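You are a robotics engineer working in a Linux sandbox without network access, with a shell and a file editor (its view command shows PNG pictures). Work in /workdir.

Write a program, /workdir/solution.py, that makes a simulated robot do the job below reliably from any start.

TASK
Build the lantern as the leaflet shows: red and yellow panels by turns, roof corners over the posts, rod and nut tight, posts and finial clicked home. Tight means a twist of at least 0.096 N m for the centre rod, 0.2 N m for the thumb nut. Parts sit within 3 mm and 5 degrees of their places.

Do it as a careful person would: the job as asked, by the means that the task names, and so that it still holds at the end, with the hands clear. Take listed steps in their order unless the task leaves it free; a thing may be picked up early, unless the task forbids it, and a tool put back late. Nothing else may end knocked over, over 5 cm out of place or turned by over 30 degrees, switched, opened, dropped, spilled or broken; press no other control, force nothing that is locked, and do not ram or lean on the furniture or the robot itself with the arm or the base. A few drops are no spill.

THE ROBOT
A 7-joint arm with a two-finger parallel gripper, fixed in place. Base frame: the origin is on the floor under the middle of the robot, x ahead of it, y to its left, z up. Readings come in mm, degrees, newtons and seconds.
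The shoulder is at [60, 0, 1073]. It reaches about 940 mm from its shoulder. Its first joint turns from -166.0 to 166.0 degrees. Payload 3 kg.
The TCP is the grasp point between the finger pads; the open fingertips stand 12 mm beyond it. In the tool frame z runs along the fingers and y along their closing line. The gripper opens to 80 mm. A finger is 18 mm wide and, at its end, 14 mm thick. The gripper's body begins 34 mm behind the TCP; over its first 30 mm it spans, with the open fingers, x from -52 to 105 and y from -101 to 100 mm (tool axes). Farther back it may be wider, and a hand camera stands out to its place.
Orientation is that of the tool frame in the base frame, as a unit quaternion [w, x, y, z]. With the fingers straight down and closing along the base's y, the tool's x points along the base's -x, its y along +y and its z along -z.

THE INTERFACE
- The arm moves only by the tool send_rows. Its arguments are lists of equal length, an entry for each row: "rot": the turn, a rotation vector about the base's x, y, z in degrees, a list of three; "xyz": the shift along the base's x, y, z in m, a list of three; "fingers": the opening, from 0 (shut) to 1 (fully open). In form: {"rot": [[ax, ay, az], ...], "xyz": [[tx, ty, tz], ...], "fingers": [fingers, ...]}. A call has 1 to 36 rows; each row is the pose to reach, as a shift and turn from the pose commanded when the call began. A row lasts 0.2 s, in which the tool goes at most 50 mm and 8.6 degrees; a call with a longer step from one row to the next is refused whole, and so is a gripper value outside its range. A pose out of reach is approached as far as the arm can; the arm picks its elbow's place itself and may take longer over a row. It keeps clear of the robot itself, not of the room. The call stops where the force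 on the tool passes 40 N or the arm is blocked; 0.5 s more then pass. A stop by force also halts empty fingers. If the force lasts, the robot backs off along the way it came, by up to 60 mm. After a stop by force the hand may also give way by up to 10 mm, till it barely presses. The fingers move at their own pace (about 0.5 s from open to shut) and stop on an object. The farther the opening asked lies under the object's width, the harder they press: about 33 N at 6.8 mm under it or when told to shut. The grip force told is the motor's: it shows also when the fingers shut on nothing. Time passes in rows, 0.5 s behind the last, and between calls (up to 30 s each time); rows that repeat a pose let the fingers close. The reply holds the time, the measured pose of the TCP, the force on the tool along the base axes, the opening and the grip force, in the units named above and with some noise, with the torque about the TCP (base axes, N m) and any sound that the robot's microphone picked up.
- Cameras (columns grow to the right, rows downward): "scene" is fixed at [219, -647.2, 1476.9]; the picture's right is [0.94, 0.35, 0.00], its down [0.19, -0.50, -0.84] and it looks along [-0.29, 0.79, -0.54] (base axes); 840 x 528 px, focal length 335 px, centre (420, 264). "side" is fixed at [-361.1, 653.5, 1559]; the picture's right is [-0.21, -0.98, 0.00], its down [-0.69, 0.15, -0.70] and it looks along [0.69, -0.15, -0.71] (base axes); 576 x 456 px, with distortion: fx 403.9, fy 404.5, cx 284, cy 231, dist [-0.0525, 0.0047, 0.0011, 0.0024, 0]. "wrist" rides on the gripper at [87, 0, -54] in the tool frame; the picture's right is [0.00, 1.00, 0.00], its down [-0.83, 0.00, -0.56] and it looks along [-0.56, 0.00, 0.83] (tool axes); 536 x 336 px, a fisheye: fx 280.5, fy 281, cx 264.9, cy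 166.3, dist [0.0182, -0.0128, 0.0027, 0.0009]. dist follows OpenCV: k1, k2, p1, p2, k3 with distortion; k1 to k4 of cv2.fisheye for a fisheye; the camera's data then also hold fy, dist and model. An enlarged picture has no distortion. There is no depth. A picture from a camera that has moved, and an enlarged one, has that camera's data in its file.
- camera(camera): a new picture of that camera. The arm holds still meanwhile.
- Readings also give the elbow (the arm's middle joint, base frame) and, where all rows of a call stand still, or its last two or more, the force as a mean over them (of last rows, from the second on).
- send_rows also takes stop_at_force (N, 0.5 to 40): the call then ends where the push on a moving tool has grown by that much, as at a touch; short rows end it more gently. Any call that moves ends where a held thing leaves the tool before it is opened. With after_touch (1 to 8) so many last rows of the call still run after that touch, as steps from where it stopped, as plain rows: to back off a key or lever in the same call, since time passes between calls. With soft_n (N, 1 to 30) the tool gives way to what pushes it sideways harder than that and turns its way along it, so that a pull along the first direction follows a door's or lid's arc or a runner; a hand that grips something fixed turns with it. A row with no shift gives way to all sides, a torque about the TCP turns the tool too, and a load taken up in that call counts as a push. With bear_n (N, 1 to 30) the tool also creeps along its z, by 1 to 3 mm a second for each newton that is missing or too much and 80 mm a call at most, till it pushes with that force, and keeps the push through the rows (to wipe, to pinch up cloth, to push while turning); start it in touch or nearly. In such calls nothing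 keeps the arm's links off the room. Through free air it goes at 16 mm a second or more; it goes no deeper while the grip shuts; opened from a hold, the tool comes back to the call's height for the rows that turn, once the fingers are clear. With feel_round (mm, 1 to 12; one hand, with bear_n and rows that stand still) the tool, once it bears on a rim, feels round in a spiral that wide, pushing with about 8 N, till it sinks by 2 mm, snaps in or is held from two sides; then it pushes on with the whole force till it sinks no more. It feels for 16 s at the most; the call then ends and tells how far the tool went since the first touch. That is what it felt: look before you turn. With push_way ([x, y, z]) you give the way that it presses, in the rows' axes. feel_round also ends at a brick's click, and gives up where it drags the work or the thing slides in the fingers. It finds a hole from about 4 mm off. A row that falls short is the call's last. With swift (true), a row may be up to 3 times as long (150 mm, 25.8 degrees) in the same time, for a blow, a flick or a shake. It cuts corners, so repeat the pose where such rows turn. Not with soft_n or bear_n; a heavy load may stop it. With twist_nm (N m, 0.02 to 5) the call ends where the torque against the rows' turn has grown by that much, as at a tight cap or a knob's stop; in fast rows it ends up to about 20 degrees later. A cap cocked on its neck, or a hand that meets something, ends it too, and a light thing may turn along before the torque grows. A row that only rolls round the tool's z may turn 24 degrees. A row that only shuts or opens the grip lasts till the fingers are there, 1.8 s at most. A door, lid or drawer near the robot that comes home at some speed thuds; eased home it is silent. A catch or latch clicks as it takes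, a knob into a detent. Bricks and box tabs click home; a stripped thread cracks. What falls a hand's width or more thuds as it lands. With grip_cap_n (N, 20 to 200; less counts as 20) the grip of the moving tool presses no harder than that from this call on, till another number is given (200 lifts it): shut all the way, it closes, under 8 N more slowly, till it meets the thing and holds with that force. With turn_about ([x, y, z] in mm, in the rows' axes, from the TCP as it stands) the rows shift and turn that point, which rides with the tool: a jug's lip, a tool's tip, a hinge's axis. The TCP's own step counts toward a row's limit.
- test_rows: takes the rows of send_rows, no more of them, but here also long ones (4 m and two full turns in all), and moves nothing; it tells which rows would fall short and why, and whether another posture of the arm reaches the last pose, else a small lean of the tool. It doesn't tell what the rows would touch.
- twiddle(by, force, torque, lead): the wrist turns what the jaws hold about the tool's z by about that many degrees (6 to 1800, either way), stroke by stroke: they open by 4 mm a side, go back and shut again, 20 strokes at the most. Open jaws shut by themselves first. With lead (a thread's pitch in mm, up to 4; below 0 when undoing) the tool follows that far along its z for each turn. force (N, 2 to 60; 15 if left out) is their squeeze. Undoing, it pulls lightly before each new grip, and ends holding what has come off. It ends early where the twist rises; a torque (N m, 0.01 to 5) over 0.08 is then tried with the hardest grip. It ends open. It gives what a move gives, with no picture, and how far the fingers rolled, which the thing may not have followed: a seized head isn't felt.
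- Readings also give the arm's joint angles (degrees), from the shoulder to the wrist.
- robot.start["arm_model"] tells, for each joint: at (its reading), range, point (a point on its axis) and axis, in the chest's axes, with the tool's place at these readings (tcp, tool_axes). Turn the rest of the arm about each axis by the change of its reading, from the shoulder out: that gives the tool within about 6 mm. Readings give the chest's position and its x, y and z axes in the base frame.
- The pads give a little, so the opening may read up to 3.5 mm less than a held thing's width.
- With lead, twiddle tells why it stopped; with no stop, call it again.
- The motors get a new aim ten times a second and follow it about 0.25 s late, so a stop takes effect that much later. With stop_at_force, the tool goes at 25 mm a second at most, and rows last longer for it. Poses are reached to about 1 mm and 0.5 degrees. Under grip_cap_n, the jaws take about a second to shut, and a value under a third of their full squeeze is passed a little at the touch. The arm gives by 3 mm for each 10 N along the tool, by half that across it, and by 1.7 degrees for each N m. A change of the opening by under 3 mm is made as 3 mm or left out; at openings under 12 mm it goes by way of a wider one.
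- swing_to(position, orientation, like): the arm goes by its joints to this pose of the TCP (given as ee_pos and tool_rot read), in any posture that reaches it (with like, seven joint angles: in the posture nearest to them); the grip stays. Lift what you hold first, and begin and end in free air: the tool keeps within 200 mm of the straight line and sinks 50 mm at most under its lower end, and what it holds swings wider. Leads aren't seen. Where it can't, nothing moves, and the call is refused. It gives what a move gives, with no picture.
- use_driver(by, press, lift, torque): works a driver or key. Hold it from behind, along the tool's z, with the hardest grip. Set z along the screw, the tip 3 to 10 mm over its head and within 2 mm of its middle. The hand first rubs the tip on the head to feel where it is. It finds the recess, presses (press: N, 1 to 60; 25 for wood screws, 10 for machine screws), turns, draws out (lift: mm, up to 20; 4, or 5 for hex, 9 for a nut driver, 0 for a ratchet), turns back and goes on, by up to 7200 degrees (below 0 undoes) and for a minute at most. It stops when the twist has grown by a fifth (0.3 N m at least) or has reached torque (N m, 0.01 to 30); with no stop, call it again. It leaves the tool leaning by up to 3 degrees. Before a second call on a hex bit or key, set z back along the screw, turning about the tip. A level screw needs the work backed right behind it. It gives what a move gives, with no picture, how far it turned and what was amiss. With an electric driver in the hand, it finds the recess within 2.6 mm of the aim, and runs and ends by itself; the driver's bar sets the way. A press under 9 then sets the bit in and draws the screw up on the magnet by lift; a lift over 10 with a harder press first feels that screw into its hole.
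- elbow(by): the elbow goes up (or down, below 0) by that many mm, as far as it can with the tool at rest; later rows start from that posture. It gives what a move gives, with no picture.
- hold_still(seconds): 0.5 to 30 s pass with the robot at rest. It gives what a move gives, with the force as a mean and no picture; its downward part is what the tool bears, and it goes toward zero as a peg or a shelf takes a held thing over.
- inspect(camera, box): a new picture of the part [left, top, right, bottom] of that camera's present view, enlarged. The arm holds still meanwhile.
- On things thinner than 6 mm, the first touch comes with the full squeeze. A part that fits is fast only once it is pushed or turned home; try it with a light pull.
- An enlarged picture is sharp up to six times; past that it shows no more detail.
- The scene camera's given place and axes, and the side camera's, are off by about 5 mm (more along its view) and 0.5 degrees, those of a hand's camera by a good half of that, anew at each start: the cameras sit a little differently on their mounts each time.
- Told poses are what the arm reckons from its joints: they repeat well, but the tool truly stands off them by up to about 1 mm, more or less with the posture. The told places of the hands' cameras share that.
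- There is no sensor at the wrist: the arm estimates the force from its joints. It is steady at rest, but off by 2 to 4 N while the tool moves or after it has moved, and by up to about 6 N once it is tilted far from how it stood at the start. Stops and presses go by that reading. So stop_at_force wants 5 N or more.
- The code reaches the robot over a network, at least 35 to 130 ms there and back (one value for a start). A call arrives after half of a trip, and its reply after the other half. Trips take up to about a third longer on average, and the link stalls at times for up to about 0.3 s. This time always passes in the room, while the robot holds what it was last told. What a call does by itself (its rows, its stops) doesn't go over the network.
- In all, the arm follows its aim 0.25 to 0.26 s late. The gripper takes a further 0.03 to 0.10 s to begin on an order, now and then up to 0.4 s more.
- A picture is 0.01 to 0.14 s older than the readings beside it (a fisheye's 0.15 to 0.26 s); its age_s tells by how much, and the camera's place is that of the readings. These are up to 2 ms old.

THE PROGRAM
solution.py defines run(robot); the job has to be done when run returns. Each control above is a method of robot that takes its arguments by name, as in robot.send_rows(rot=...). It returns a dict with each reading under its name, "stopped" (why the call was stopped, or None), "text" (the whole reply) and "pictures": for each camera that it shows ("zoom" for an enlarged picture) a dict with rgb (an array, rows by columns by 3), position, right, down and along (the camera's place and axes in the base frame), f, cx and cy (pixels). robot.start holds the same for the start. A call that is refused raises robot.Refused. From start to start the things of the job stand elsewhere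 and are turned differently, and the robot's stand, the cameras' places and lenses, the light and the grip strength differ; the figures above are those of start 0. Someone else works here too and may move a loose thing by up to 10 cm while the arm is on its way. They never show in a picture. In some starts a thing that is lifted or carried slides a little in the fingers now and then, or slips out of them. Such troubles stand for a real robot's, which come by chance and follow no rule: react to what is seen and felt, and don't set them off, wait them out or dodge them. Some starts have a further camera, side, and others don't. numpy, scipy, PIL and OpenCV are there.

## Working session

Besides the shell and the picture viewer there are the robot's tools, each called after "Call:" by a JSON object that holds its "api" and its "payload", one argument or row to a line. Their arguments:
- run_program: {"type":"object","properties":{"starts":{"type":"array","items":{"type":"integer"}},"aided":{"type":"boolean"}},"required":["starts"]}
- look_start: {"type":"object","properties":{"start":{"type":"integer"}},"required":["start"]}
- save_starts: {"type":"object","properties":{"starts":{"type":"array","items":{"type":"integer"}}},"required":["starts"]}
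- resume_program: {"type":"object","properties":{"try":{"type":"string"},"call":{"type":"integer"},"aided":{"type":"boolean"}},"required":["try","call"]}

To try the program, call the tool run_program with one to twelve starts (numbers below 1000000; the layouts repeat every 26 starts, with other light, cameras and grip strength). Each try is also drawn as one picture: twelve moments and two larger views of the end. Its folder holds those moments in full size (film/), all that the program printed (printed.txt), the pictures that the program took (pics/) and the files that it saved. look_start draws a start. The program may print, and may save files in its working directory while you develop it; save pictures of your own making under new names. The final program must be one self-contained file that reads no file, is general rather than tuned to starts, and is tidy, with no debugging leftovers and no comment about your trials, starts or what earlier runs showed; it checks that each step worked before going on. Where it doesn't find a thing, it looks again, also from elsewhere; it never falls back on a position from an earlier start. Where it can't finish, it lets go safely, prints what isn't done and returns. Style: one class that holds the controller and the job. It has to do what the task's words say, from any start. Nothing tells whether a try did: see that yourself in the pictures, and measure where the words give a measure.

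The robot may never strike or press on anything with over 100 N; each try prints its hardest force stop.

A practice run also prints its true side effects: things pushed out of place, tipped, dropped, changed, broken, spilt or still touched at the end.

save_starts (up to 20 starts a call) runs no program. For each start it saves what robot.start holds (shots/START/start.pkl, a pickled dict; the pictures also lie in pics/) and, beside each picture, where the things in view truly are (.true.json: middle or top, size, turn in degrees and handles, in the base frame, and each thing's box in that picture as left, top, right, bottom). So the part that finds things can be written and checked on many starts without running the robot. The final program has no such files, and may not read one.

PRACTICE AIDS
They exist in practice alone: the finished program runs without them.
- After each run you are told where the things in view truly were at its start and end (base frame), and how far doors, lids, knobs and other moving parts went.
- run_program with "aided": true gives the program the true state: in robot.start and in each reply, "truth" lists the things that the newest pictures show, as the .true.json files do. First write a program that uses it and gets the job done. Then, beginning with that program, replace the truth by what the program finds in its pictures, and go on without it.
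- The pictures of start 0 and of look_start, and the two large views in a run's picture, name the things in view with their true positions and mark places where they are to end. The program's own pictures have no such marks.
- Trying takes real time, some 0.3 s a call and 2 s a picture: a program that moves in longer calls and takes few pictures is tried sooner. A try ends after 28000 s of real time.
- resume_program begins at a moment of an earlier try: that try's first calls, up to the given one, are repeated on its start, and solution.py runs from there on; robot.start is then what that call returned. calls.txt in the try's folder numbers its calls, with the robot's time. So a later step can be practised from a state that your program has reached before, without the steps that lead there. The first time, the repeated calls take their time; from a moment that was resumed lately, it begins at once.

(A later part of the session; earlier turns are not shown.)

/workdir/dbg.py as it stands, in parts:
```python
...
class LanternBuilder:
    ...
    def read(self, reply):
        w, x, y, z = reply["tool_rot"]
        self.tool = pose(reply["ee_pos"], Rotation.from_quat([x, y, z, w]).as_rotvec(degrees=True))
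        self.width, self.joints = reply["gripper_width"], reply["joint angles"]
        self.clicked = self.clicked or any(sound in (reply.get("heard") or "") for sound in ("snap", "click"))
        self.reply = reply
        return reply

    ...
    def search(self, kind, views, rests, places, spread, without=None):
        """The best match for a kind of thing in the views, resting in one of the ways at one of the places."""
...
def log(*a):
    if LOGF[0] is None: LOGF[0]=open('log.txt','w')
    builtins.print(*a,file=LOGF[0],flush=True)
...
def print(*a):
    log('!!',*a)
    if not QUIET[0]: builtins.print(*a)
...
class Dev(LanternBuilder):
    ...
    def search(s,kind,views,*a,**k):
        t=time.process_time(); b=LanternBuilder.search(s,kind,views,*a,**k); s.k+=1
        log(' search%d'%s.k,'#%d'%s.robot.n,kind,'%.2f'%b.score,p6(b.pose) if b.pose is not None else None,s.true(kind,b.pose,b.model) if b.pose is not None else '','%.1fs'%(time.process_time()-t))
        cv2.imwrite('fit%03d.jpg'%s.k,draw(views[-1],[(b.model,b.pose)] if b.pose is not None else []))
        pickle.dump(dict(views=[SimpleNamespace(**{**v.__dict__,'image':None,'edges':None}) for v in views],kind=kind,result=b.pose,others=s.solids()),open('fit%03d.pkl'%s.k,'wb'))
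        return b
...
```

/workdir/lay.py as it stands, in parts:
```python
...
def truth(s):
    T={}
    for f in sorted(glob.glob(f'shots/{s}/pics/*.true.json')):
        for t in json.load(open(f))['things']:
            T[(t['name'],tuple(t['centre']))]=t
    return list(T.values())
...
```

```bash
cd /workdir && W=150 ./lg 043_start67 17 | sed -n '/TURN OVER/,$p' | awk '/TURN OVER/{n++} n>=2' | grep -v "^ search\| fit[0-9]* #[0-9]* lantern" | head -60; awk '$1>=1177 && $1<=1184' runs/043_start67/trace.txt | cut -c1-130
```

```text
!! TURN OVER
 fit262 #1087 nut q=0.69 seen 0.89 d [-0.1 0 0 | -0.1 1.7 0] settle 1 of 0.62 0.69 0.67 0.69 0.68 0.68 0.60 0.52 0.48 0.30 0.34 0.52 0.56 0.29 0.10 0.
 plan nut 1 pick [-27. 35. 40.] 665 tests 1 1.0s
 fit263 #1090 nut q=0.86 seen 0.58 d [-0.1 -0.6 0 | 0 0 0] true-fit [ 0.3 0.3 -0.6] tilt 180/177.8 yaw 21
 picked #1094 w 28.7 g 28
 #1098 send_rows {'stop_at_force': 8}: stopped in row 6: the force on the tool changed by as much as was asked; the commanded pose now lies on the row
 put down #1100 [164.3 596.8 765.8 | -98.0 63.5 78.0] [ 18. -26. 36.]
 fit267 #1106 nut q=0.66 seen 0.62 d [-0.8 2.0 -0.1 | -1.5 -0.6 0.3] settle 7 of 0.57 0.66 0.25 0.43 0.44 0.24 0.63 0.66 0.64 0.61 0.64 0.62 0.63 0.64
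 plan nut 0 pick [-19. 31. 32.] 651 tests 1 27.2s
 fit268 #1109 nut q=0.72 seen 0.61 d [0.2 -0.4 0 | 0 0 0] true-fit [0.1 0.2 0. ] tilt 90/90.9 yaw 22
 picked #1113 w 27.4 g 29
 #1116 send_rows {'stop_at_force': 8}: stopped in row 6: the force on the tool changed by as much as was asked; the commanded pose now lies on the row
 put down #1118 [163.1 599.5 756.2 | -29.8 19.3 111.1] [ 14. -21. 34.]
 fit272 #1124 nut q=0.58 seen 0.88 d [0 -0.1 0 | 0.1 0 0] settle 0 of 0.58 0.62 0.60 0.60 0.61 0.62 0.59 0.59 0.51 0.49 0.62 0.43 0.59 0.24 0.56 0.56 
 plan nut H pick [ 0. -0. 25.] 530 tests 1 0.3s
 fit273 #1127 nut q=0.67 seen 0.87 d [0.7 -0.1 0 | 0 0 0] true-fit [-0.3 -0.5 -0.5] tilt 0/0.1 yaw 46
 picked #1131 w 28.4 g 30
 fit275 #1135 nut held q=0.73 seen 0.87 d [-0.1 -0.1 -0.1 | 0 -0.5 0] foot [-0.2 -0.1 -0.1] first 0.73 true-fit [-0.3 0.7 -0.4] tilt 15/14.4 yaw -6
 fit277 #1140 nut held q=0.68 seen 0.87 d [-0.1 0 0.1 | 0 -0.1 0] foot [-0.1 0. 0.1] first 0.68 true-fit [ 0.5 0.6 -0.2] tilt 1/0.2 yaw 133
 put [ -0. -0. 139.] 543
 entered #1147 gate 22 at [0. 0.] calls 6 19.3>18.9
 fit279 #1157 roof q=0.93 seen 0.80 d [-0.3 0.3 -0.7 | 0.2 0.2 -0.2] true-fit [0.9 0.3 0.1] tilt 0/0.3 yaw -47
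 ROOF TURN -0.2 true 0
 #1161 twiddle {'by': 1800, 'force': 30, 'torque': 07, 'lead': 1.25}: fingers rolled: 950.0 / strokes: 6
 #1164 twiddle {'by': 1800, 'force': 30, 'torque': 07, 'lead': 1.25}: fingers rolled: 751.0 / strokes: 7
 #1167 twiddle {'by': 1800, 'force': 30, 'torque': 07, 'lead': 1.25}: fingers rolled: 190.0 / strokes: 4 / stopped: the twist at the wrist rose to the
 #1169 twiddle {'by': 150, 'force': 30, 'torque': 0.30000000000000004, 'lead': 1.25}: fingers rolled: 63.0 / strokes: 3 / stopped: the twist at the wr
 #1171 twiddle {'by': 150, 'force': 30, 'torque': 0.30000000000000004, 'lead': 1.25}: fingers rolled: 1.0 / strokes: 2 / stopped: the twist at the wri
 lows 10.5>10.5 4.0>6.9 6.1>6.3
 fit280 #1173 nut q=0.64 seen 0.78 d [0.2 -0.1 -0.9 | 0 0 0] true-fit [ 1.4 -0.4 0.1] tilt 0/0.0 yaw 85
 fit282 #1176 roof q=0.92 seen 0.79 d [0 0.3 -0.2 | 0.2 0.1 0.6] true-fit [-0.1 -0.1 -0.3] tilt 0/0.3 yaw -51
 ROOF TURN -4.4 true -4.0
 #1180 twiddle {'by': -150, 'force': 30, 'torque': 0.6, 'lead': 1.25}: stopped: the force on the tool passed its limit at 40 N (the readings are from 
!! Trying again, as the roof has turned with the nut.
 fit283 #1183 nut q=0.54 seen 0.77 d [0.4 -0.7 -0.2 | 0.1 0.1 0] true-fit [-0.5 -0.2 -0.5] tilt 0/0.1 yaw 144
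 joints [14, 21, 45, 106, -17, 60, -146]
 fit285 #1188 roof q=0.92 seen 0.79 d [0.7 -0.3 -0.1 | 0.2 0.1 0.1] true-fit [ 0.4 -0.4 -0.3] tilt 0/0.2 yaw -51
 ROOF TURN -4.9 true -5.0
 fit287 #1197 roof q=0.95 seen 0.79 d [0.4 -0.2 0.2 | 0.2 0 5.2] true-fit [ 0.5 0.6 -0.4] tilt 0/0.2 yaw -51
 ROOF TURN -4.8 true -5.0
 fit289 #1206 roof q=0.93 seen 0.79 d [0.4 -0.3 0 | 0.2 0.1 -4.7] true-fit [ 0.4 0.3 -0.2] tilt 0/0.3 yaw -51
 ROOF TURN -4.7 true -5.0
 fit291 #1215 roof q=0.94 seen 0.79 d [0.5 -0.4 0.2 | 0.2 0.1 0.3] true-fit [ 0.6 0.5 -0.3] tilt 0/0.2 yaw -51
 ROOF TURN -4.7 true -5.0
 fit293 #1224 roof q=0.91 seen 0.79 d [0.9 0.3 -0.8 | 0 0.2 -4.7] true-fit [0.6 1.5 1.2] tilt 0/0.2 yaw -51
 ROOF TURN -4.7 true -5.0
!! Trying again, as the roof does not stay square.
 fit294 #1232 nut q=0.75 seen 0.76 d [1.0 0.2 0.3 | 0 0 0] true-fit [-0.4 0.6 -0.2] tilt 0/0.0 yaw 145
 joints [-2, 35, 66, 105, -36, 65, -15] UNWOUND [52, -32, 1, 136, 1, 71, -1]
 fit296 #1238 roof q=0.94 seen 0.79 d [0.3 -0.5 0.4 | 0.2 0.1 5.3] true-fit [ 0.5 -0.4 -0.2] tilt 0/0.2 yaw -51
 ROOF TURN -4.7 true -5.0
 fit298 #1247 roof q=0.94 seen 0.79 d [0.4 -0.4 0.6 | 0.3 0.1 0.3] true-fit [-0.6 -0.2 -0.3] tilt 0/0.3 yaw -51
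 ROOF TURN -4.7 true -5.0
 fit300 #1256 roof q=0.94 seen 0.79 d [0.3 -0.4 0.6 | 0.2 0.1 5.2] true-fit [-0.2 -0.2 -0.3] tilt 0/0.3 yaw -51
 ROOF TURN -4.8 true -5.0
 fit302 #1265 roof q=0.94 seen 0.79 d [0.3 -0.3 0.4 | 0.2 0.1 5.2] true-fit [-0.3 -0. -0.2] tilt 0/0.3 yaw -51
 ROOF TURN -4.8 true -4.0
 fit304 #1274 roof q=0.93 seen 0.79 d [0.4 -0.3 0.3 | 0.2 0.1 5.3] true-fit [-0.3 -0. -0.1] tilt 0/0.2 yaw -51
 ROOF TURN -4.7 true -4.0
!! Trying again, as the roof does not stay square.
1177 send_rows t3248.1 [426.5, 504.7, 1007.8] w39.3 g0 F[-0.8, -0.4, -1.5] J[23, 20, 34, 106, -13, 58, -92] 
1178 send_rows t3248.9 [426.4, 504.8, 1007.9] w39.3 g0 F[-0.8, -0.3, -1.4] J[23, 20, 34, 106, -13, 58, -92] 
1179 send_rows t3250.7 [426.1, 505.0, 962.8] w39.3 g0 F[-0.6, 0.5, -1.9] J[24, 23, 33, 108, -15, 53, -90] 
1180 twiddle t3256.3 [425.4, 503.1, 963.0] w27.4 g29 F[-3.9, 0.0, -1.0] J[15, 25, 43, 109, -21, 54, -144] {'by': -150, 'force': 30
1181 send_rows t3262.5 [426.4, 503.7, 963.1] w27.7 g2 F[-2.1, 0.4, -2.3] J[15, 25, 43, 108, -21, 54, -144] 
1182 send_rows t3264.1 [426.3, 503.3, 1013.4] w27.4 g0 F[-1.1, 0.2, -0.6] J[14, 21, 45, 106, -17, 60, -146] 
1184 send_rows t3266.0 [426.1, 503.3, 1063.0] w27.4 g0 F[-0.3, 0.2, -1.4] J[12, 18, 46, 102, -14, 66, -148] 
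```

```bash
cd /workdir && awk '$1>=1159 && $1<=1172' runs/043_start67/trace.txt | cut -c1-110; grep "#1180" runs/043_start67/log.txt; echo; awk '$1>=628 && $1<=640' runs/042_start60/trace.txt | cut -c1-110;  grep -h "ROOF TURN" runs/043_start6[568]/log.txt | tr '\n' ' '; python3 - <<'E'
import re
for l in open('runs/043_start67/truth.txt'):
    n=int(l.split()[0])
    if 1150<n<1190: print(n,re.findall(r"\('(?:lantern base|lantern roof|thumb nut|centre rod|spoked top frame)', \[[^\]]*\], [-\d.]*",l))
E
```

```text
1159 send_rows t3029.9 [424.8, 504.1, 1014.5] w39.3 g0 F[-0.8, -1.8, -1.7] J[87, 19, -36, 106, 13, 60, -108] 
1160 send_rows t3031.7 [425.7, 503.8, 969.5] w39.3 g0 F[-0.1, 0.0, -0.5] J[87, 23, -36, 108, 16, 54, -110] 
1161 twiddle t3099.1 [426.7, 504.6, 966.3] w45.2 g0 F[-0.2, 0.6, -2.0] J[88, 24, -37, 108, 18, 54, 118] {'by':
1162 send_rows t3104.0 [425.8, 504.6, 967.0] w39.3 g0 F[-0.1, -0.1, -2.0] J[67, 20, -14, 109, 6, 52, -21] 
1163 send_rows t3107.2 [425.6, 503.9, 966.1] w39.3 g0 F[0.4, 0.5, -3.1] J[56, 19, -3, 109, 2, 52, -101] 
1164 twiddle t3166.3 [427.0, 504.0, 964.5] w45.5 g0 F[-0.3, 0.3, -1.2] J[52, 19, 2, 109, 0, 51, 110] {'by': 18
1165 send_rows t3171.1 [425.7, 504.8, 963.3] w39.3 g0 F[-1.0, 0.3, -3.3] J[34, 20, 22, 109, -9, 52, -26] 
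1166 send_rows t3174.0 [424.7, 503.7, 963.0] w39.3 g0 F[0.7, -0.5, -2.2] J[25, 22, 32, 109, -14, 52, -91] 
1167 twiddle t3201.1 [426.6, 503.5, 964.0] w44.2 g0 F[0.0, -1.0, -2.2] J[35, 20, 21, 109, -9, 52, -10] {'by': 
1168 send_rows t3204.5 [425.6, 504.3, 963.4] w38.9 g0 F[0.4, -0.2, -1.3] J[23, 23, 34, 109, -16, 53, -90] 
1169 twiddle t3219.8 [426.9, 504.1, 963.4] w45.5 g0 F[-0.7, 0.1, -2.6] J[34, 21, 22, 109, -10, 52, -15] {'by':
1170 send_rows t3223.0 [425.3, 504.4, 963.1] w39.3 g0 F[-0.9, 0.1, -1.4] J[23, 23, 34, 109, -16, 53, -90] 
1171 twiddle t3234.2 [425.2, 504.8, 963.4] w44.6 g0 F[-1.1, -0.2, -1.4] J[23, 23, 34, 109, -16, 53, -88] {'by'
1172 send_rows t3235.8 [424.8, 504.7, 1012.9] w44.6 g0 F[-1.4, 0.4, -2.6] J[22, 19, 35, 106, -13, 59, -90] 
   #1180 twiddle {'by': -150, 'force': 30, 'torque': 0.6, 'lead': 1.25}: stopped: the force on the tool passed its limit at 40 N (the readings are from after the stop); the commanded pose is now the measured one / fingers rolled: -41.0 / strokes: 1

628 send_rows t1238.9 [494.0, 429.1, 968.1] w39.1 g0 F[-4.2, 0.1, 2.5] J[73, 20, -31, 112, 12, 52, -108] 
629 twiddle t1304.3 [493.2, 429.3, 964.5] w45.5 g0 F[-3.2, -1.8, 1.2] J[80, 22, -38, 111, 17, 53, 119] {'by': 
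630 send_rows t1309.1 [493.0, 429.7, 965.0] w38.4 g0 F[-2.2, -0.4, 0.7] J[60, 18, -16, 112, 6, 52, -21] 
631 send_rows t1312.3 [493.2, 430.1, 965.6] w38.4 g0 F[-3.1, 0.9, 2.2] J[50, 18, -6, 112, 2, 52, -102] 
632 twiddle t1381.6 [493.3, 430.8, 963.1] w45.3 g0 F[-3.2, 0.9, -0.5] J[81, 22, -39, 111, 18, 52, 118] {'by': 
633 send_rows t1386.4 [494.0, 430.1, 963.6] w39.3 g0 F[-2.3, 0.0, 0.7] J[60, 18, -17, 112, 7, 51, -21] 
634 send_rows t1389.6 [493.7, 429.9, 963.1] w39.3 g0 F[-1.5, -0.9, 1.9] J[51, 18, -6, 112, 2, 51, -102] 
635 twiddle t1427.2 [493.3, 429.1, 962.3] w43.0 g0 F[-4.3, 0.2, 2.8] J[49, 17, -4, 112, 2, 50, -46] {'by': 180
636 send_rows t1429.6 [493.3, 430.0, 962.2] w39.1 g0 F[-3.2, -0.8, 1.2] J[41, 17, 4, 112, -1, 50, -99] 
637 twiddle t1445.6 [493.3, 429.7, 962.2] w45.3 g0 F[-4.0, -0.4, 1.5] J[49, 17, -5, 112, 2, 50, -14] {'by': 15
638 send_rows t1449.0 [493.5, 429.8, 962.1] w39.3 g0 F[-1.8, -1.0, 1.2] J[37, 18, 8, 112, -3, 51, -98] 
639 twiddle t1461.0 [493.6, 429.4, 962.2] w42.3 g0 F[-2.8, 1.0, 1.4] J[38, 18, 7, 112, -3, 51, -91] {'by': 150
640 send_rows t1462.6 [493.7, 429.0, 1011.8] w42.3 g0 F[-2.0, -0.8, 0.4] J[37, 14, 8, 109, -2, 57, -91] 
 ROOF TURN 0.2 true 0.0  ROOF TURN 0.1 true 0.0  ROOF TURN 0.4 true 0.0  ROOF TURN 0.1 true 0.0  ROOF TURN 5.8 true 6.0  ROOF TURN -5.1 true -5.0  ROOF TURN 0.5 true 0.0  ROOF TURN 18.3 true 18.0  ROOF TURN -0.5 true -1.0  ROOF TURN -0.3 true -1.0  ROOF TURN -0.1 true 0.0  ROOF TURN -0.2 true 0.0  ROOF TURN -0.1 true 0.0  ROOF TURN 1.1 true 1.0 1156 ["('lantern base', [427.0, 505.0, 763.0], -107.0", "('spoked top frame', [427.0, 505.0, 896.0], 14.0", "('lantern roof', [426.0, 505.0, 925.0], -47.0", "('centre rod', [427.0, 505.0, 874.0], -110.0", "('thumb nut', [427.0, 505.0, 962.0], -112.0"]
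1157 ["('lantern base', [427.0, 505.0, 763.0], -107.0", "('spoked top frame', [427.0, 505.0, 896.0], 14.0", "('lantern roof', [426.0, 505.0, 925.0], -47.0", "('centre rod', [427.0, 505.0, 874.0], -110.0", "('thumb nut', [427.0, 505.0, 962.0], -112.0"]
1173 ["('lantern base', [427.0, 504.0, 763.0], -107.0", "('spoked top frame', [427.0, 504.0, 896.0], 14.0", "('lantern roof', [426.0, 505.0, 925.0], -51.0", "('centre rod', [427.0, 504.0, 875.0], -110.0", "('thumb nut', [427.0, 504.0, 955.0], 85.0"]
1175 ["('lantern base', [427.0, 504.0, 763.0], -107.0", "('spoked top frame', [427.0, 504.0, 896.0], 14.0", "('lantern roof', [426.0, 505.0, 925.0], -51.0", "('centre rod', [427.0, 504.0, 875.0], -110.0", "('thumb nut', [427.0, 504.0, 955.0], 85.0"]
1176 ["('lantern base', [427.0, 504.0, 763.0], -107.0", "('spoked top frame', [427.0, 504.0, 896.0], 14.0", "('lantern roof', [426.0, 505.0, 925.0], -51.0", "('centre rod', [427.0, 504.0, 875.0], -110.0", "('thumb nut', [427.0, 504.0, 955.0], 85.0"]
1183 ["('lantern base', [426.0, 504.0, 763.0], -106.0", "('spoked top frame', [427.0, 504.0, 896.0], 13.0", "('lantern roof', [427.0, 504.0, 925.0], -51.0", "('centre rod', [426.0, 504.0, 874.0], -113.0", "('thumb nut', [426.0, 504.0, 955.0], 144.0"]
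1187 ["('lantern base', [426.0, 504.0, 763.0], -106.0", "('spoked top frame', [427.0, 504.0, 896.0], 13.0", "('lantern roof', [427.0, 504.0, 925.0], -51.0", "('centre rod', [426.0, 504.0, 874.0], -113.0", "('thumb nut', [426.0, 504.0, 955.0], 144.0"]
1188 ["('lantern base', [426.0, 504.0, 763.0], -106.0", "('spoked top frame', [427.0, 504.0, 896.0], 13.0", "('lantern roof', [427.0, 504.0, 925.0], -51.0", "('centre rod', [426.0, 504.0, 874.0], -113.0", "('thumb nut', [426.0, 504.0, 955.0], 144.0"]
```

```bash
cd /workdir && awk '$1>=1189 && $1<=1204' runs/043_start67/trace.txt | cut -c1-120; python3 - <<'E'
import re
for l in open('runs/043_start67/truth.txt'):
    n=int(l.split()[0])
    if 1186<n<1290 and n%2: print(n,[x for x in re.findall(r"\('(?:lantern base|lantern roof|thumb nut|centre rod|spoked top frame)', \[[^\]]*\], ([-\d.]*)",l)],end=' ')
E
echo; grep -n "ROOF TURN" runs/043_start68/log.txt | head; n=$(grep -B1 "ROOF TURN 18" runs/043_start68/log.txt | head -1| sed 's/.*#\([0-9]*\).*/\1/'); awk -v n=$n '$1>=n && $1<=n+7' runs/043_start68/trace.txt | cut -c1-120
```

```text
1189 send_rows t3278.1 [426.2, 504.8, 998.2] w44.2 g0 F[-1.4, -0.6, -1.7] J[10, 25, 49, 106, -23, 60, 3] 
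1190 send_rows t3280.9 [426.4, 505.2, 948.4] w44.2 g0 F[0.1, -0.2, -0.7] J[13, 29, 46, 108, -26, 55, 6] {'stop_at_force'
1191 send_rows t3282.6 [427.3, 504.6, 948.3] w30.0 g29 F[1.7, -1.3, -1.8] J[12, 29, 46, 108, -26, 55, 6] 
1192 send_rows t3283.6 [427.4, 505.1, 948.3] w30.7 g29 F[2.3, 0.1, -0.4] J[12, 30, 47, 108, -27, 55, 1] 
1193 send_rows t3285.2 [426.4, 504.4, 948.6] w44.9 g0 F[-0.9, 0.5, -1.9] J[12, 30, 47, 108, -27, 55, 0] 
1194 send_rows t3286.8 [426.7, 504.5, 997.8] w44.9 g0 F[0.1, 0.6, -1.2] J[9, 26, 51, 105, -24, 60, -2] 
1195 send_rows t3289.6 [306.1, 423.6, 1084.3] w44.9 g0 F[-0.7, 0.2, -1.8] J[8, -25, 50, 136, 19, 50, 12] 
1198 send_rows t3294.4 [426.6, 504.8, 997.8] w44.9 g0 F[0.8, 0.1, -1.2] J[7, 28, 54, 105, -26, 62, 0] 
1199 send_rows t3297.2 [426.7, 505.0, 947.9] w44.9 g0 F[-0.4, 0.3, -0.6] J[9, 31, 50, 107, -29, 56, 2] {'stop_at_force':
1200 send_rows t3298.8 [427.2, 504.8, 948.0] w31.0 g29 F[0.2, 0.2, -1.1] J[9, 31, 50, 107, -29, 56, 2] 
1201 send_rows t3299.8 [427.2, 504.9, 948.0] w31.4 g29 F[-0.5, 0.3, -0.8] J[8, 32, 51, 107, -30, 56, -3] 
1202 send_rows t3301.5 [427.2, 504.8, 947.9] w44.6 g0 F[-0.2, -0.2, -0.8] J[8, 32, 51, 107, -30, 56, -3] 
1203 send_rows t3303.1 [426.9, 504.9, 998.2] w44.6 g0 F[-1.4, 0.5, -1.8] J[6, 28, 54, 105, -26, 61, -6] 
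1204 send_rows t3306.0 [306.1, 423.4, 1083.9] w44.6 g0 F[-0.2, -0.3, -1.9] J[4, -27, 54, 136, 22, 51, 10] 
1187 ['-106.0', '13.0', '-51.0', '-113.0', '144.0'] 1197 ['-106.0', '13.0', '-51.0', '-113.0', '144.0'] 1205 ['-106.0', '13.0', '-51.0', '-113.0', '144.0'] 1215 ['-106.0', '13.0', '-51.0', '-113.0', '145.0'] 1223 ['-106.0', '13.0', '-51.0', '-112.0', '145.0'] 1237 ['-106.0', '13.0', '-51.0', '-112.0', '145.0'] 1247 ['-106.0', '13.0', '-51.0', '-112.0', '145.0'] 1255 ['-106.0', '13.0', '-51.0', '-112.0', '145.0'] 1265 ['-107.0', '13.0', '-51.0', '-113.0', '149.0'] 1273 ['-107.0', '13.0', '-51.0', '-113.0', '150.0'] 
357: ROOF TURN -0.2 true 0.0
448: ROOF TURN -0.1 true 0.0
466: ROOF TURN 1.1 true 1.0
1 send_rows t2.2 [459.7, -0.2, 1172.5] w80.0 g0 F[0.4, -0.5, -1.9] J[2, -32, -2, 136, -1, 71, 1] 
3 send_rows t4.5 [406.1, 200.3, 1172.8] w80.0 g0 F[0.0, -0.8, -1.2] J[18, -33, 10, 136, 6, 71, -5] 
5 send_rows t17.7 [487.4, 449.1, 936.6] w80.0 g0 F[1.1, -2.2, -0.7] J[24, 23, 24, 110, -12, 49, 102] 
7 send_rows t21.8 [538.3, 443.0, 938.1] w80.0 g0 F[0.1, -1.4, -0.1] J[21, 48, 33, 71, -21, 93, 11] 
```

```bash
cd /workdir && for r in 66 68; do n=$(grep "entered.*gate 22" runs/043_start$r/log.txt | tail -1 | sed 's/.*#\([0-9]*\).*/\1/'); awk -v n=$n '$1>=n && $1<=n+6' runs/043_start$r/trace.txt | cut -c1-90; echo; done;  W=150 ./lg 043_start68 17 | awk '/TURN OVER/{n++} n>=2' | head -14; grep -h "^ lows" runs/042*/log.txt | grep "10.5>" | awk '{print $NF}' | tr '\n' ' '
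```

```text
1328 send_rows t3478.2 [473.2, 372.7, 984.3] w27.3 g36 F[-3.2, -1.0, -0.2] J[94, 9, -52, 1
1329 send_rows t3479.3 [472.3, 373.0, 977.3] w27.3 g36 F[-4.7, 0.3, 5.1] J[93, 10, -51, 12
1330 send_rows t3480.8 [472.4, 373.3, 976.4] w27.3 g36 F[-7.1, -4.5, 18.4] J[96, 11, -54, 
1331 send_rows t3485.6 [469.1, 372.2, 969.3] w27.3 g36 F[4.9, 0.7, 1.2] J[110, 32, -75, 11
1332 send_rows t3487.9 [470.8, 373.8, 968.8] w27.3 g36 F[3.6, -6.9, 0.5] J[116, 43, -83, 1
1333 send_rows t3488.9 [470.5, 373.0, 974.9] w27.3 g36 F[2.6, -6.6, -3.6] J[116, 42, -84, 
1334 send_rows t3491.1 [470.7, 372.8, 974.7] w39.4 g0 F[0.1, -0.8, 1.3] J[116, 42, -84, 12

1091 send_rows t2303.6 [517.8, 425.6, 982.3] w27.4 g26 F[0.8, -1.9, -1.0] J[36, 18, 8, 109
1092 send_rows t2304.8 [517.9, 425.5, 974.0] w27.4 g26 F[-3.6, -4.3, 0.8] J[39, 18, 4, 110
1093 send_rows t2306.4 [518.0, 425.6, 968.7] w27.4 g26 F[-3.5, -4.7, 1.8] J[39, 18, 5, 110
1094 send_rows t2311.1 [516.9, 424.9, 967.1] w27.4 g26 F[5.7, -0.9, 0.1] J[56, 21, -15, 10
1095 send_rows t2313.7 [517.1, 425.2, 966.6] w27.4 g26 F[3.7, -3.9, -0.6] J[66, 21, -26, 1
1096 send_rows t2314.7 [516.8, 425.1, 967.0] w27.4 g26 F[4.3, -3.7, -2.5] J[66, 21, -26, 1
1097 send_rows t2316.3 [515.3, 426.5, 968.0] w39.3 g0 F[1.5, -1.7, -0.4] J[66, 21, -26, 10

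!! TURN OVER
 search193 #996 nut 0.71 [295.4 559.0 746.7 | 0 0 0] true-fit [-0.4 -0. 1.1] tilt 180/0.0 yaw 68 0.7s
 search194 #998 nut 0.63 [295.5 559.0 746.9 | 0.2 -0.4 0] true-fit [-0.4 0. 0.9] tilt 180/0.4 yaw 68 2.4s
 search195 #998 nut 0.64 [295.6 559.0 746.8 | 0 -0.9 0] true-fit [-0.5 0. 0.9] tilt 180/0.9 yaw 68 4.9s
 fit196 #998 nut q=0.70 seen 0.88 d [4.9 -0.3 -6.2 | 1.1 2.9 0] settle 15 of 0.62 0.64 0.65 0.63 0.63 0.65 0.46 0.45 0.55 0.68 0.14 0.22 0.59 0.44 0.3
 plan nut 1 pick [ 19. 40. -28.] 682 tests 1 0.8s
 fit197 #1001 nut q=0.00 seen 0.57 d [0 0 0 | 0 0 0] true-fit [-82.5 44.1 0.8] tilt 180/178.1 yaw 81
!! Trying again, as the nut is not where it was.
 joints [59, 53, 4, 68, 12, 100, 21]
 search198 #1008 nut 00 None 0s
 search199 #1010 nut 00 None 0s
 search200 #1010 nut 00 None 0.2s
 search201 #1016 nut 0.88 [213.0 602.4 746.6 | 0.1 -0.2 0] true-fit [-0. 0.6 1.2] tilt 180/0.2 yaw 81 2.5s
 search202 #1016 nut 0.84 [213.5 602.3 746.5 | -4.4 -0.2 154.3] true-fit [-0.2 0.7 1.3] tilt 180/3.2 yaw 81 5.4s
6.7>6.9 7.0>6.9 6.0>6.1 6.9>6.8 5.9>6.1 6.8>6.8 5.7>5.5 7.1>6.8 6.4>6.1 7.0>6.7 6.5>6.4 6.9>6.8 5.8>5.8 6.9>7.1 5.2>5.3 7.2>7.2 7.3>7.0 5.6>5.4 6.9>6.8 5.5>5.8 7.2>7.0 5.9>6.0 
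```

```bash
cd /workdir && python3 - <<'E'
import re,glob
for d in sorted(glob.glob('runs/042*')+glob.glob('runs/039*')):
    T={int(l.split()[0]):float(re.search(r', ([\d.]+)\] w',l).group(1)) for l in open(d+'/trace.txt')}
    L=open(d+'/log.txt').read().split('\n'); n=None; o=[]
    for l in L:
        m=re.match(r' entered #(\d+) gate (22|9.8)',l)
        if m: n=int(m.group(1))
        if l.startswith(' lows') and '10.5>' in l:
            h=float([w for w in l.split() if w.startswith('4.0>')][-1].split('>')[1])
            k=next(k for k in range(n+1,n+4) if abs(T[k+1]-T[k])<1.6 and abs(T[k+2]-T[k+1])<1.6 and k>=n+2)
            o.append('%.1f'%(h+T[k+2]-T[k]-3.17))
    print(*o,end=' | ')
E
W=210 ./lg 043_start66 9 | grep -v "^ search\|NONE\|stop_at_force" | head -40; awk '$1>=668 && $1<=676' runs/043_start66/trace.txt | cut -c1-130
```

```text
3.7 2.7 | 3.5 2.3 | 3.8 2.4 |  | 3.8 | 3.5 | 3.9 3.1 | 4.3 3.2 | 3.3 |  | 3.4 3.1 | 3.8 2.4 | 3.7 | 3.7 2.9 | 3.6 2.8 | 3.5 2.3 | 3.3 2.9 | 3.5 3.2 | 3.6 2.6 | 3.9 2.1 | 4.0 | 3.8 2.2 | 3.6 2.6 | 3.8 2.7 | --- step 9 red panel at [58.5 33.8 16.0 | 0 0 120.0]
 joints [38, 1, 5, 141, 0, 38, -14]
 plan red panel H pick [-8. 23. 19.] 608 tests 1 0.1s
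 fit127 #598 red panel q=0.92 seen 0.50 d [-0.2 1.8 -0.1 | 0.2 -0.1 -0.1] true-fit [ 0.2 -1.7 0.3] tilt 0/0.2 yaw -134
 picked #602 w 3.9 g 36
 #604 send_rows {}: heard: thud
!! DEV DROP
 from [567.6 285.0 1002.6 | 0.3 -1.9 45.0]
!! Trying again, as the red panel slipped out of the fingers.
 joints [32, 22, -1, 70, -5, 109, -14]
 fit136 #624 red panel q=0.68 seen 0.49 d [-2.6 -0.9 0.5 | 0.3 -0.8 -4.8] settle 18 of 0.55 0.58 0.42 0.49 0.52 0.36 0.67 0.54 0.68 0.58 0.50 0.56 0.62 0.60 0.61 0.54 0.48 0.57 0.68 0.47 0.64 0.42 0.45 0.47 0.5
 plan red panel 1 pick [-25. -8. 110.] 501 tests 1 0.4s
 fit137 #628 red panel q=1.00 seen 0.28 d [-1.9 -1.9 0 | 0 0 0.1] true-fit [ 5.5 -9.3 22.1] tilt 26/25.8 yaw -134
 picked #633 w 55.0 g 36
 fit138 #637 red panel held q=0.75 seen 0.57 d [-4.6 0 3.7 | 0.1 0.8 -0.1] foot [-3.6 0. 4.7] first 0.56 true-fit [-0.1 -1.2 26.8] tilt 1/0.7 yaw -93
 put down #641 [331.1 305.8 740.3 | 0 0 87.1] [-43. -28. 123.]
 joints [25, 2, 43, 159, -92, 48, -26]
 fit147 #660 red panel q=0.90 seen 0.76 d [0.3 0.7 -2.3 | -0.2 0 -0.6] settle 0 of 0.90 0.92 0.45 0.48 0.91 0.38 0.92 0.62 0.73 0.64 0.60 0.63 0.66 0.72 0.61 0.69 0.77 0.61 0.41 0.59 0.91 0.68 0.92 0.43 0.26 0.
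 #661 test_rows {}: would fall short: row 6, 7, 8 (row 6: joint 3, 6 at its end (1 is at the shoulder); short by 25.0 mm and 18.0 degrees; another posture of the arm reaches the last pose)
 #662 test_rows {}: would fall short: row 6, 7, 8 (row 6: joint 3, 6 at its end (1 is at the shoulder); short by 24.0 mm and 14.0 degrees; another posture of the arm reaches the last pose)
 #663 test_rows {}: would fall short: row 5, 8, 9 (row 5: the arm would meet the robot's body; short by 34.0 mm and 39.0 degrees; no clear posture reaches the last pose from here; it does with the tool turned b
 #664 test_rows {}: would fall short: row 5 (row 5: the arm would meet the robot's body; short by 29.0 mm and 40.0 degrees; no clear posture reaches the last pose from here; it does with the tool turned by [-4.
 #665 test_rows {}: would fall short: row 6, 7, 8 (row 6: joint 3, 6 at its end (1 is at the shoulder); short by 27.0 mm and 23.0 degrees; another posture of the arm reaches the last pose)
 #666 test_rows {}: would fall short: row 6, 7, 8 (row 6: joint 3, 6 at its end (1 is at the shoulder); short by 25.0 mm and 17.0 degrees; another posture of the arm reaches the last pose)
 #667 test_rows {}: would fall short: row 7, 8, 9 (row 7: the arm would meet the robot's body; short by 9.0 mm and 12.0 degrees; another posture of the arm reaches the last pose)
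 #668 test_rows {}: would fall short: row 8, 9 (row 8: the arm would meet the robot's body; short by 32.0 mm and 38.0 degrees; another posture of the arm reaches the last pose)
 #669 test_rows {}: would fall short: row 8, 9 (row 8: joint 3, 7 at its end (1 is at the shoulder); short by 30.0 mm and 43.0 degrees; no clear posture reaches the last pose from here; it does with the tool tu
 #670 test_rows {}: would fall short: row 5, 8, 9 (row 5: the arm would meet the robot's body; short by 16.0 mm and 28.0 degrees; no clear posture reaches the last pose from here; it does with the tool turned b
 plan red panel 1 pick [-34. -16. 116.] 283 tests 11 0.8s
 #672 send_rows {}: out of reach, approached as far as the arm can: row 14 (row 14: the arm would meet the robot's body; short by 9.0 mm and 8.0 degrees)
!! Trying again, as the arm did not get through.
 #674 send_rows {}: out of reach, approached as far as the arm can: row 1 (row 1: the arm would meet the robot's body; short by 6.0 mm and 0 degrees)
 #675 send_rows {}: out of reach, approached as far as the arm can: row 1 (row 1: the arm would meet the robot's body; short by 24.0 mm and 7.0 degrees)
 joints [-28, -28, 91, 166, -51, -4, -26] UNWOUND [56, -32, 1, 137, 1, 70, -1]
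 fit151 #683 red panel q=0.84 seen 0.75 d [0 0 -0.1 | 0 0 0] settle 0 of 0.84 0.84 0.39 0.57 0.57 0.38 0.84 0.51 0.57 0.62 0.54 0.56 0.66 0.54 0.52 0.56 0.28 0.58 0.81 0.42 0.41 0.68 0.36 0.45 0.47 0.51 0.50 0.
 plan red panel 1 pick [-23. -11. 116.] 281 tests 1 0.9s
 fit152 #686 red panel q=0.96 seen 0.50 d [-0.3 0.5 0.2 | 0 0 0] true-fit [ 0.3 -0.6 0.2] tilt 90/90.0 yaw -94
 picked #691 w 54.6 g 36
 #692 send_rows {}: out of reach, approached as far as the arm can: row 16 (row 16: the arm would meet the robot's body; short by 10.0 mm and 9.0 degrees)
!! Trying again, as the arm did not get through.
672 send_rows t1631.6 [254.6, 311.9, 837.2] w67.9 g0 F[2.0, -1.2, -1.2] J[-31, -30, 94, 166, -50, -6, -25] 
673 send_rows t1633.0 [254.5, 312.0, 837.2] w67.9 g0 F[1.8, -1.2, -1.3] J[-31, -30, 94, 166, -50, -6, -25] 
674 send_rows t1633.8 [254.6, 312.2, 843.4] w67.9 g0 F[-1.3, 0.3, -1.3] J[-28, -28, 91, 166, -51, -4, -26] 
675 send_rows t1634.5 [254.5, 312.4, 844.4] w67.9 g0 F[1.2, -0.8, 0.3] J[-28, -27, 90, 166, -50, -3, -26] 
676 swing_to t1637.8 [271.8, 340.0, 1170.1] w67.9 g0 F[-0.3, -1.7, 0.1] J[56, -32, 1, 137, 1, 70, -1] {'position': [271.6106106943
```

```bash
cd /workdir && ls && wc -l src/*.py && cat build.sh mk.sh
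```

```text
__pycache__
build.sh
cs.py
dbg.py
dev.py
ed.py
lantern.py
lay.py
lg
log.txt
m1.txt
m2.txt
mk.sh
mock.py
mock2.py
mont.py
p1.py
pf.py
pics
prof.py
runs
shots
show.py
sm
sm2
solution.py
src
src_042
src_mid
src_old
start0
t1.py
t10.py
t11.py
t12.py
t13.py
t14.py
t15.py
t16.py
t17.py
t18.py
t19.py
t2.py
t20.py
t3.py
t4.py
t5.py
t6.py
t7.py
t8.py
t9.py
v
vis.py
  152 src/a_geo.py
  131 src/b2_handling.py
  157 src/b_shapes.py
  239 src/c_sight.py
  393 src/d_class.py
  312 src/e_job.py
  292 src/f_steps.py
    9 src/g_run.py
  180 src/z_dev.py
 1865 total
cd /workdir && cat src/a_geo.py src/b_shapes.py src/b2_handling.py src/c_sight.py src/d_class.py src/e_job.py src/f_steps.py src/g_run.py > lantern.py
cat lantern.py src/z_dev.py > dbg.py; python3 -c "import dbg"
# usage: mk.sh 'python code for run body'
cd /workdir && bash build.sh && { cat dbg.py; printf 'def run(robot):\n    %s\n' "${1:-devrun(robot)}"; } > solution.py
```

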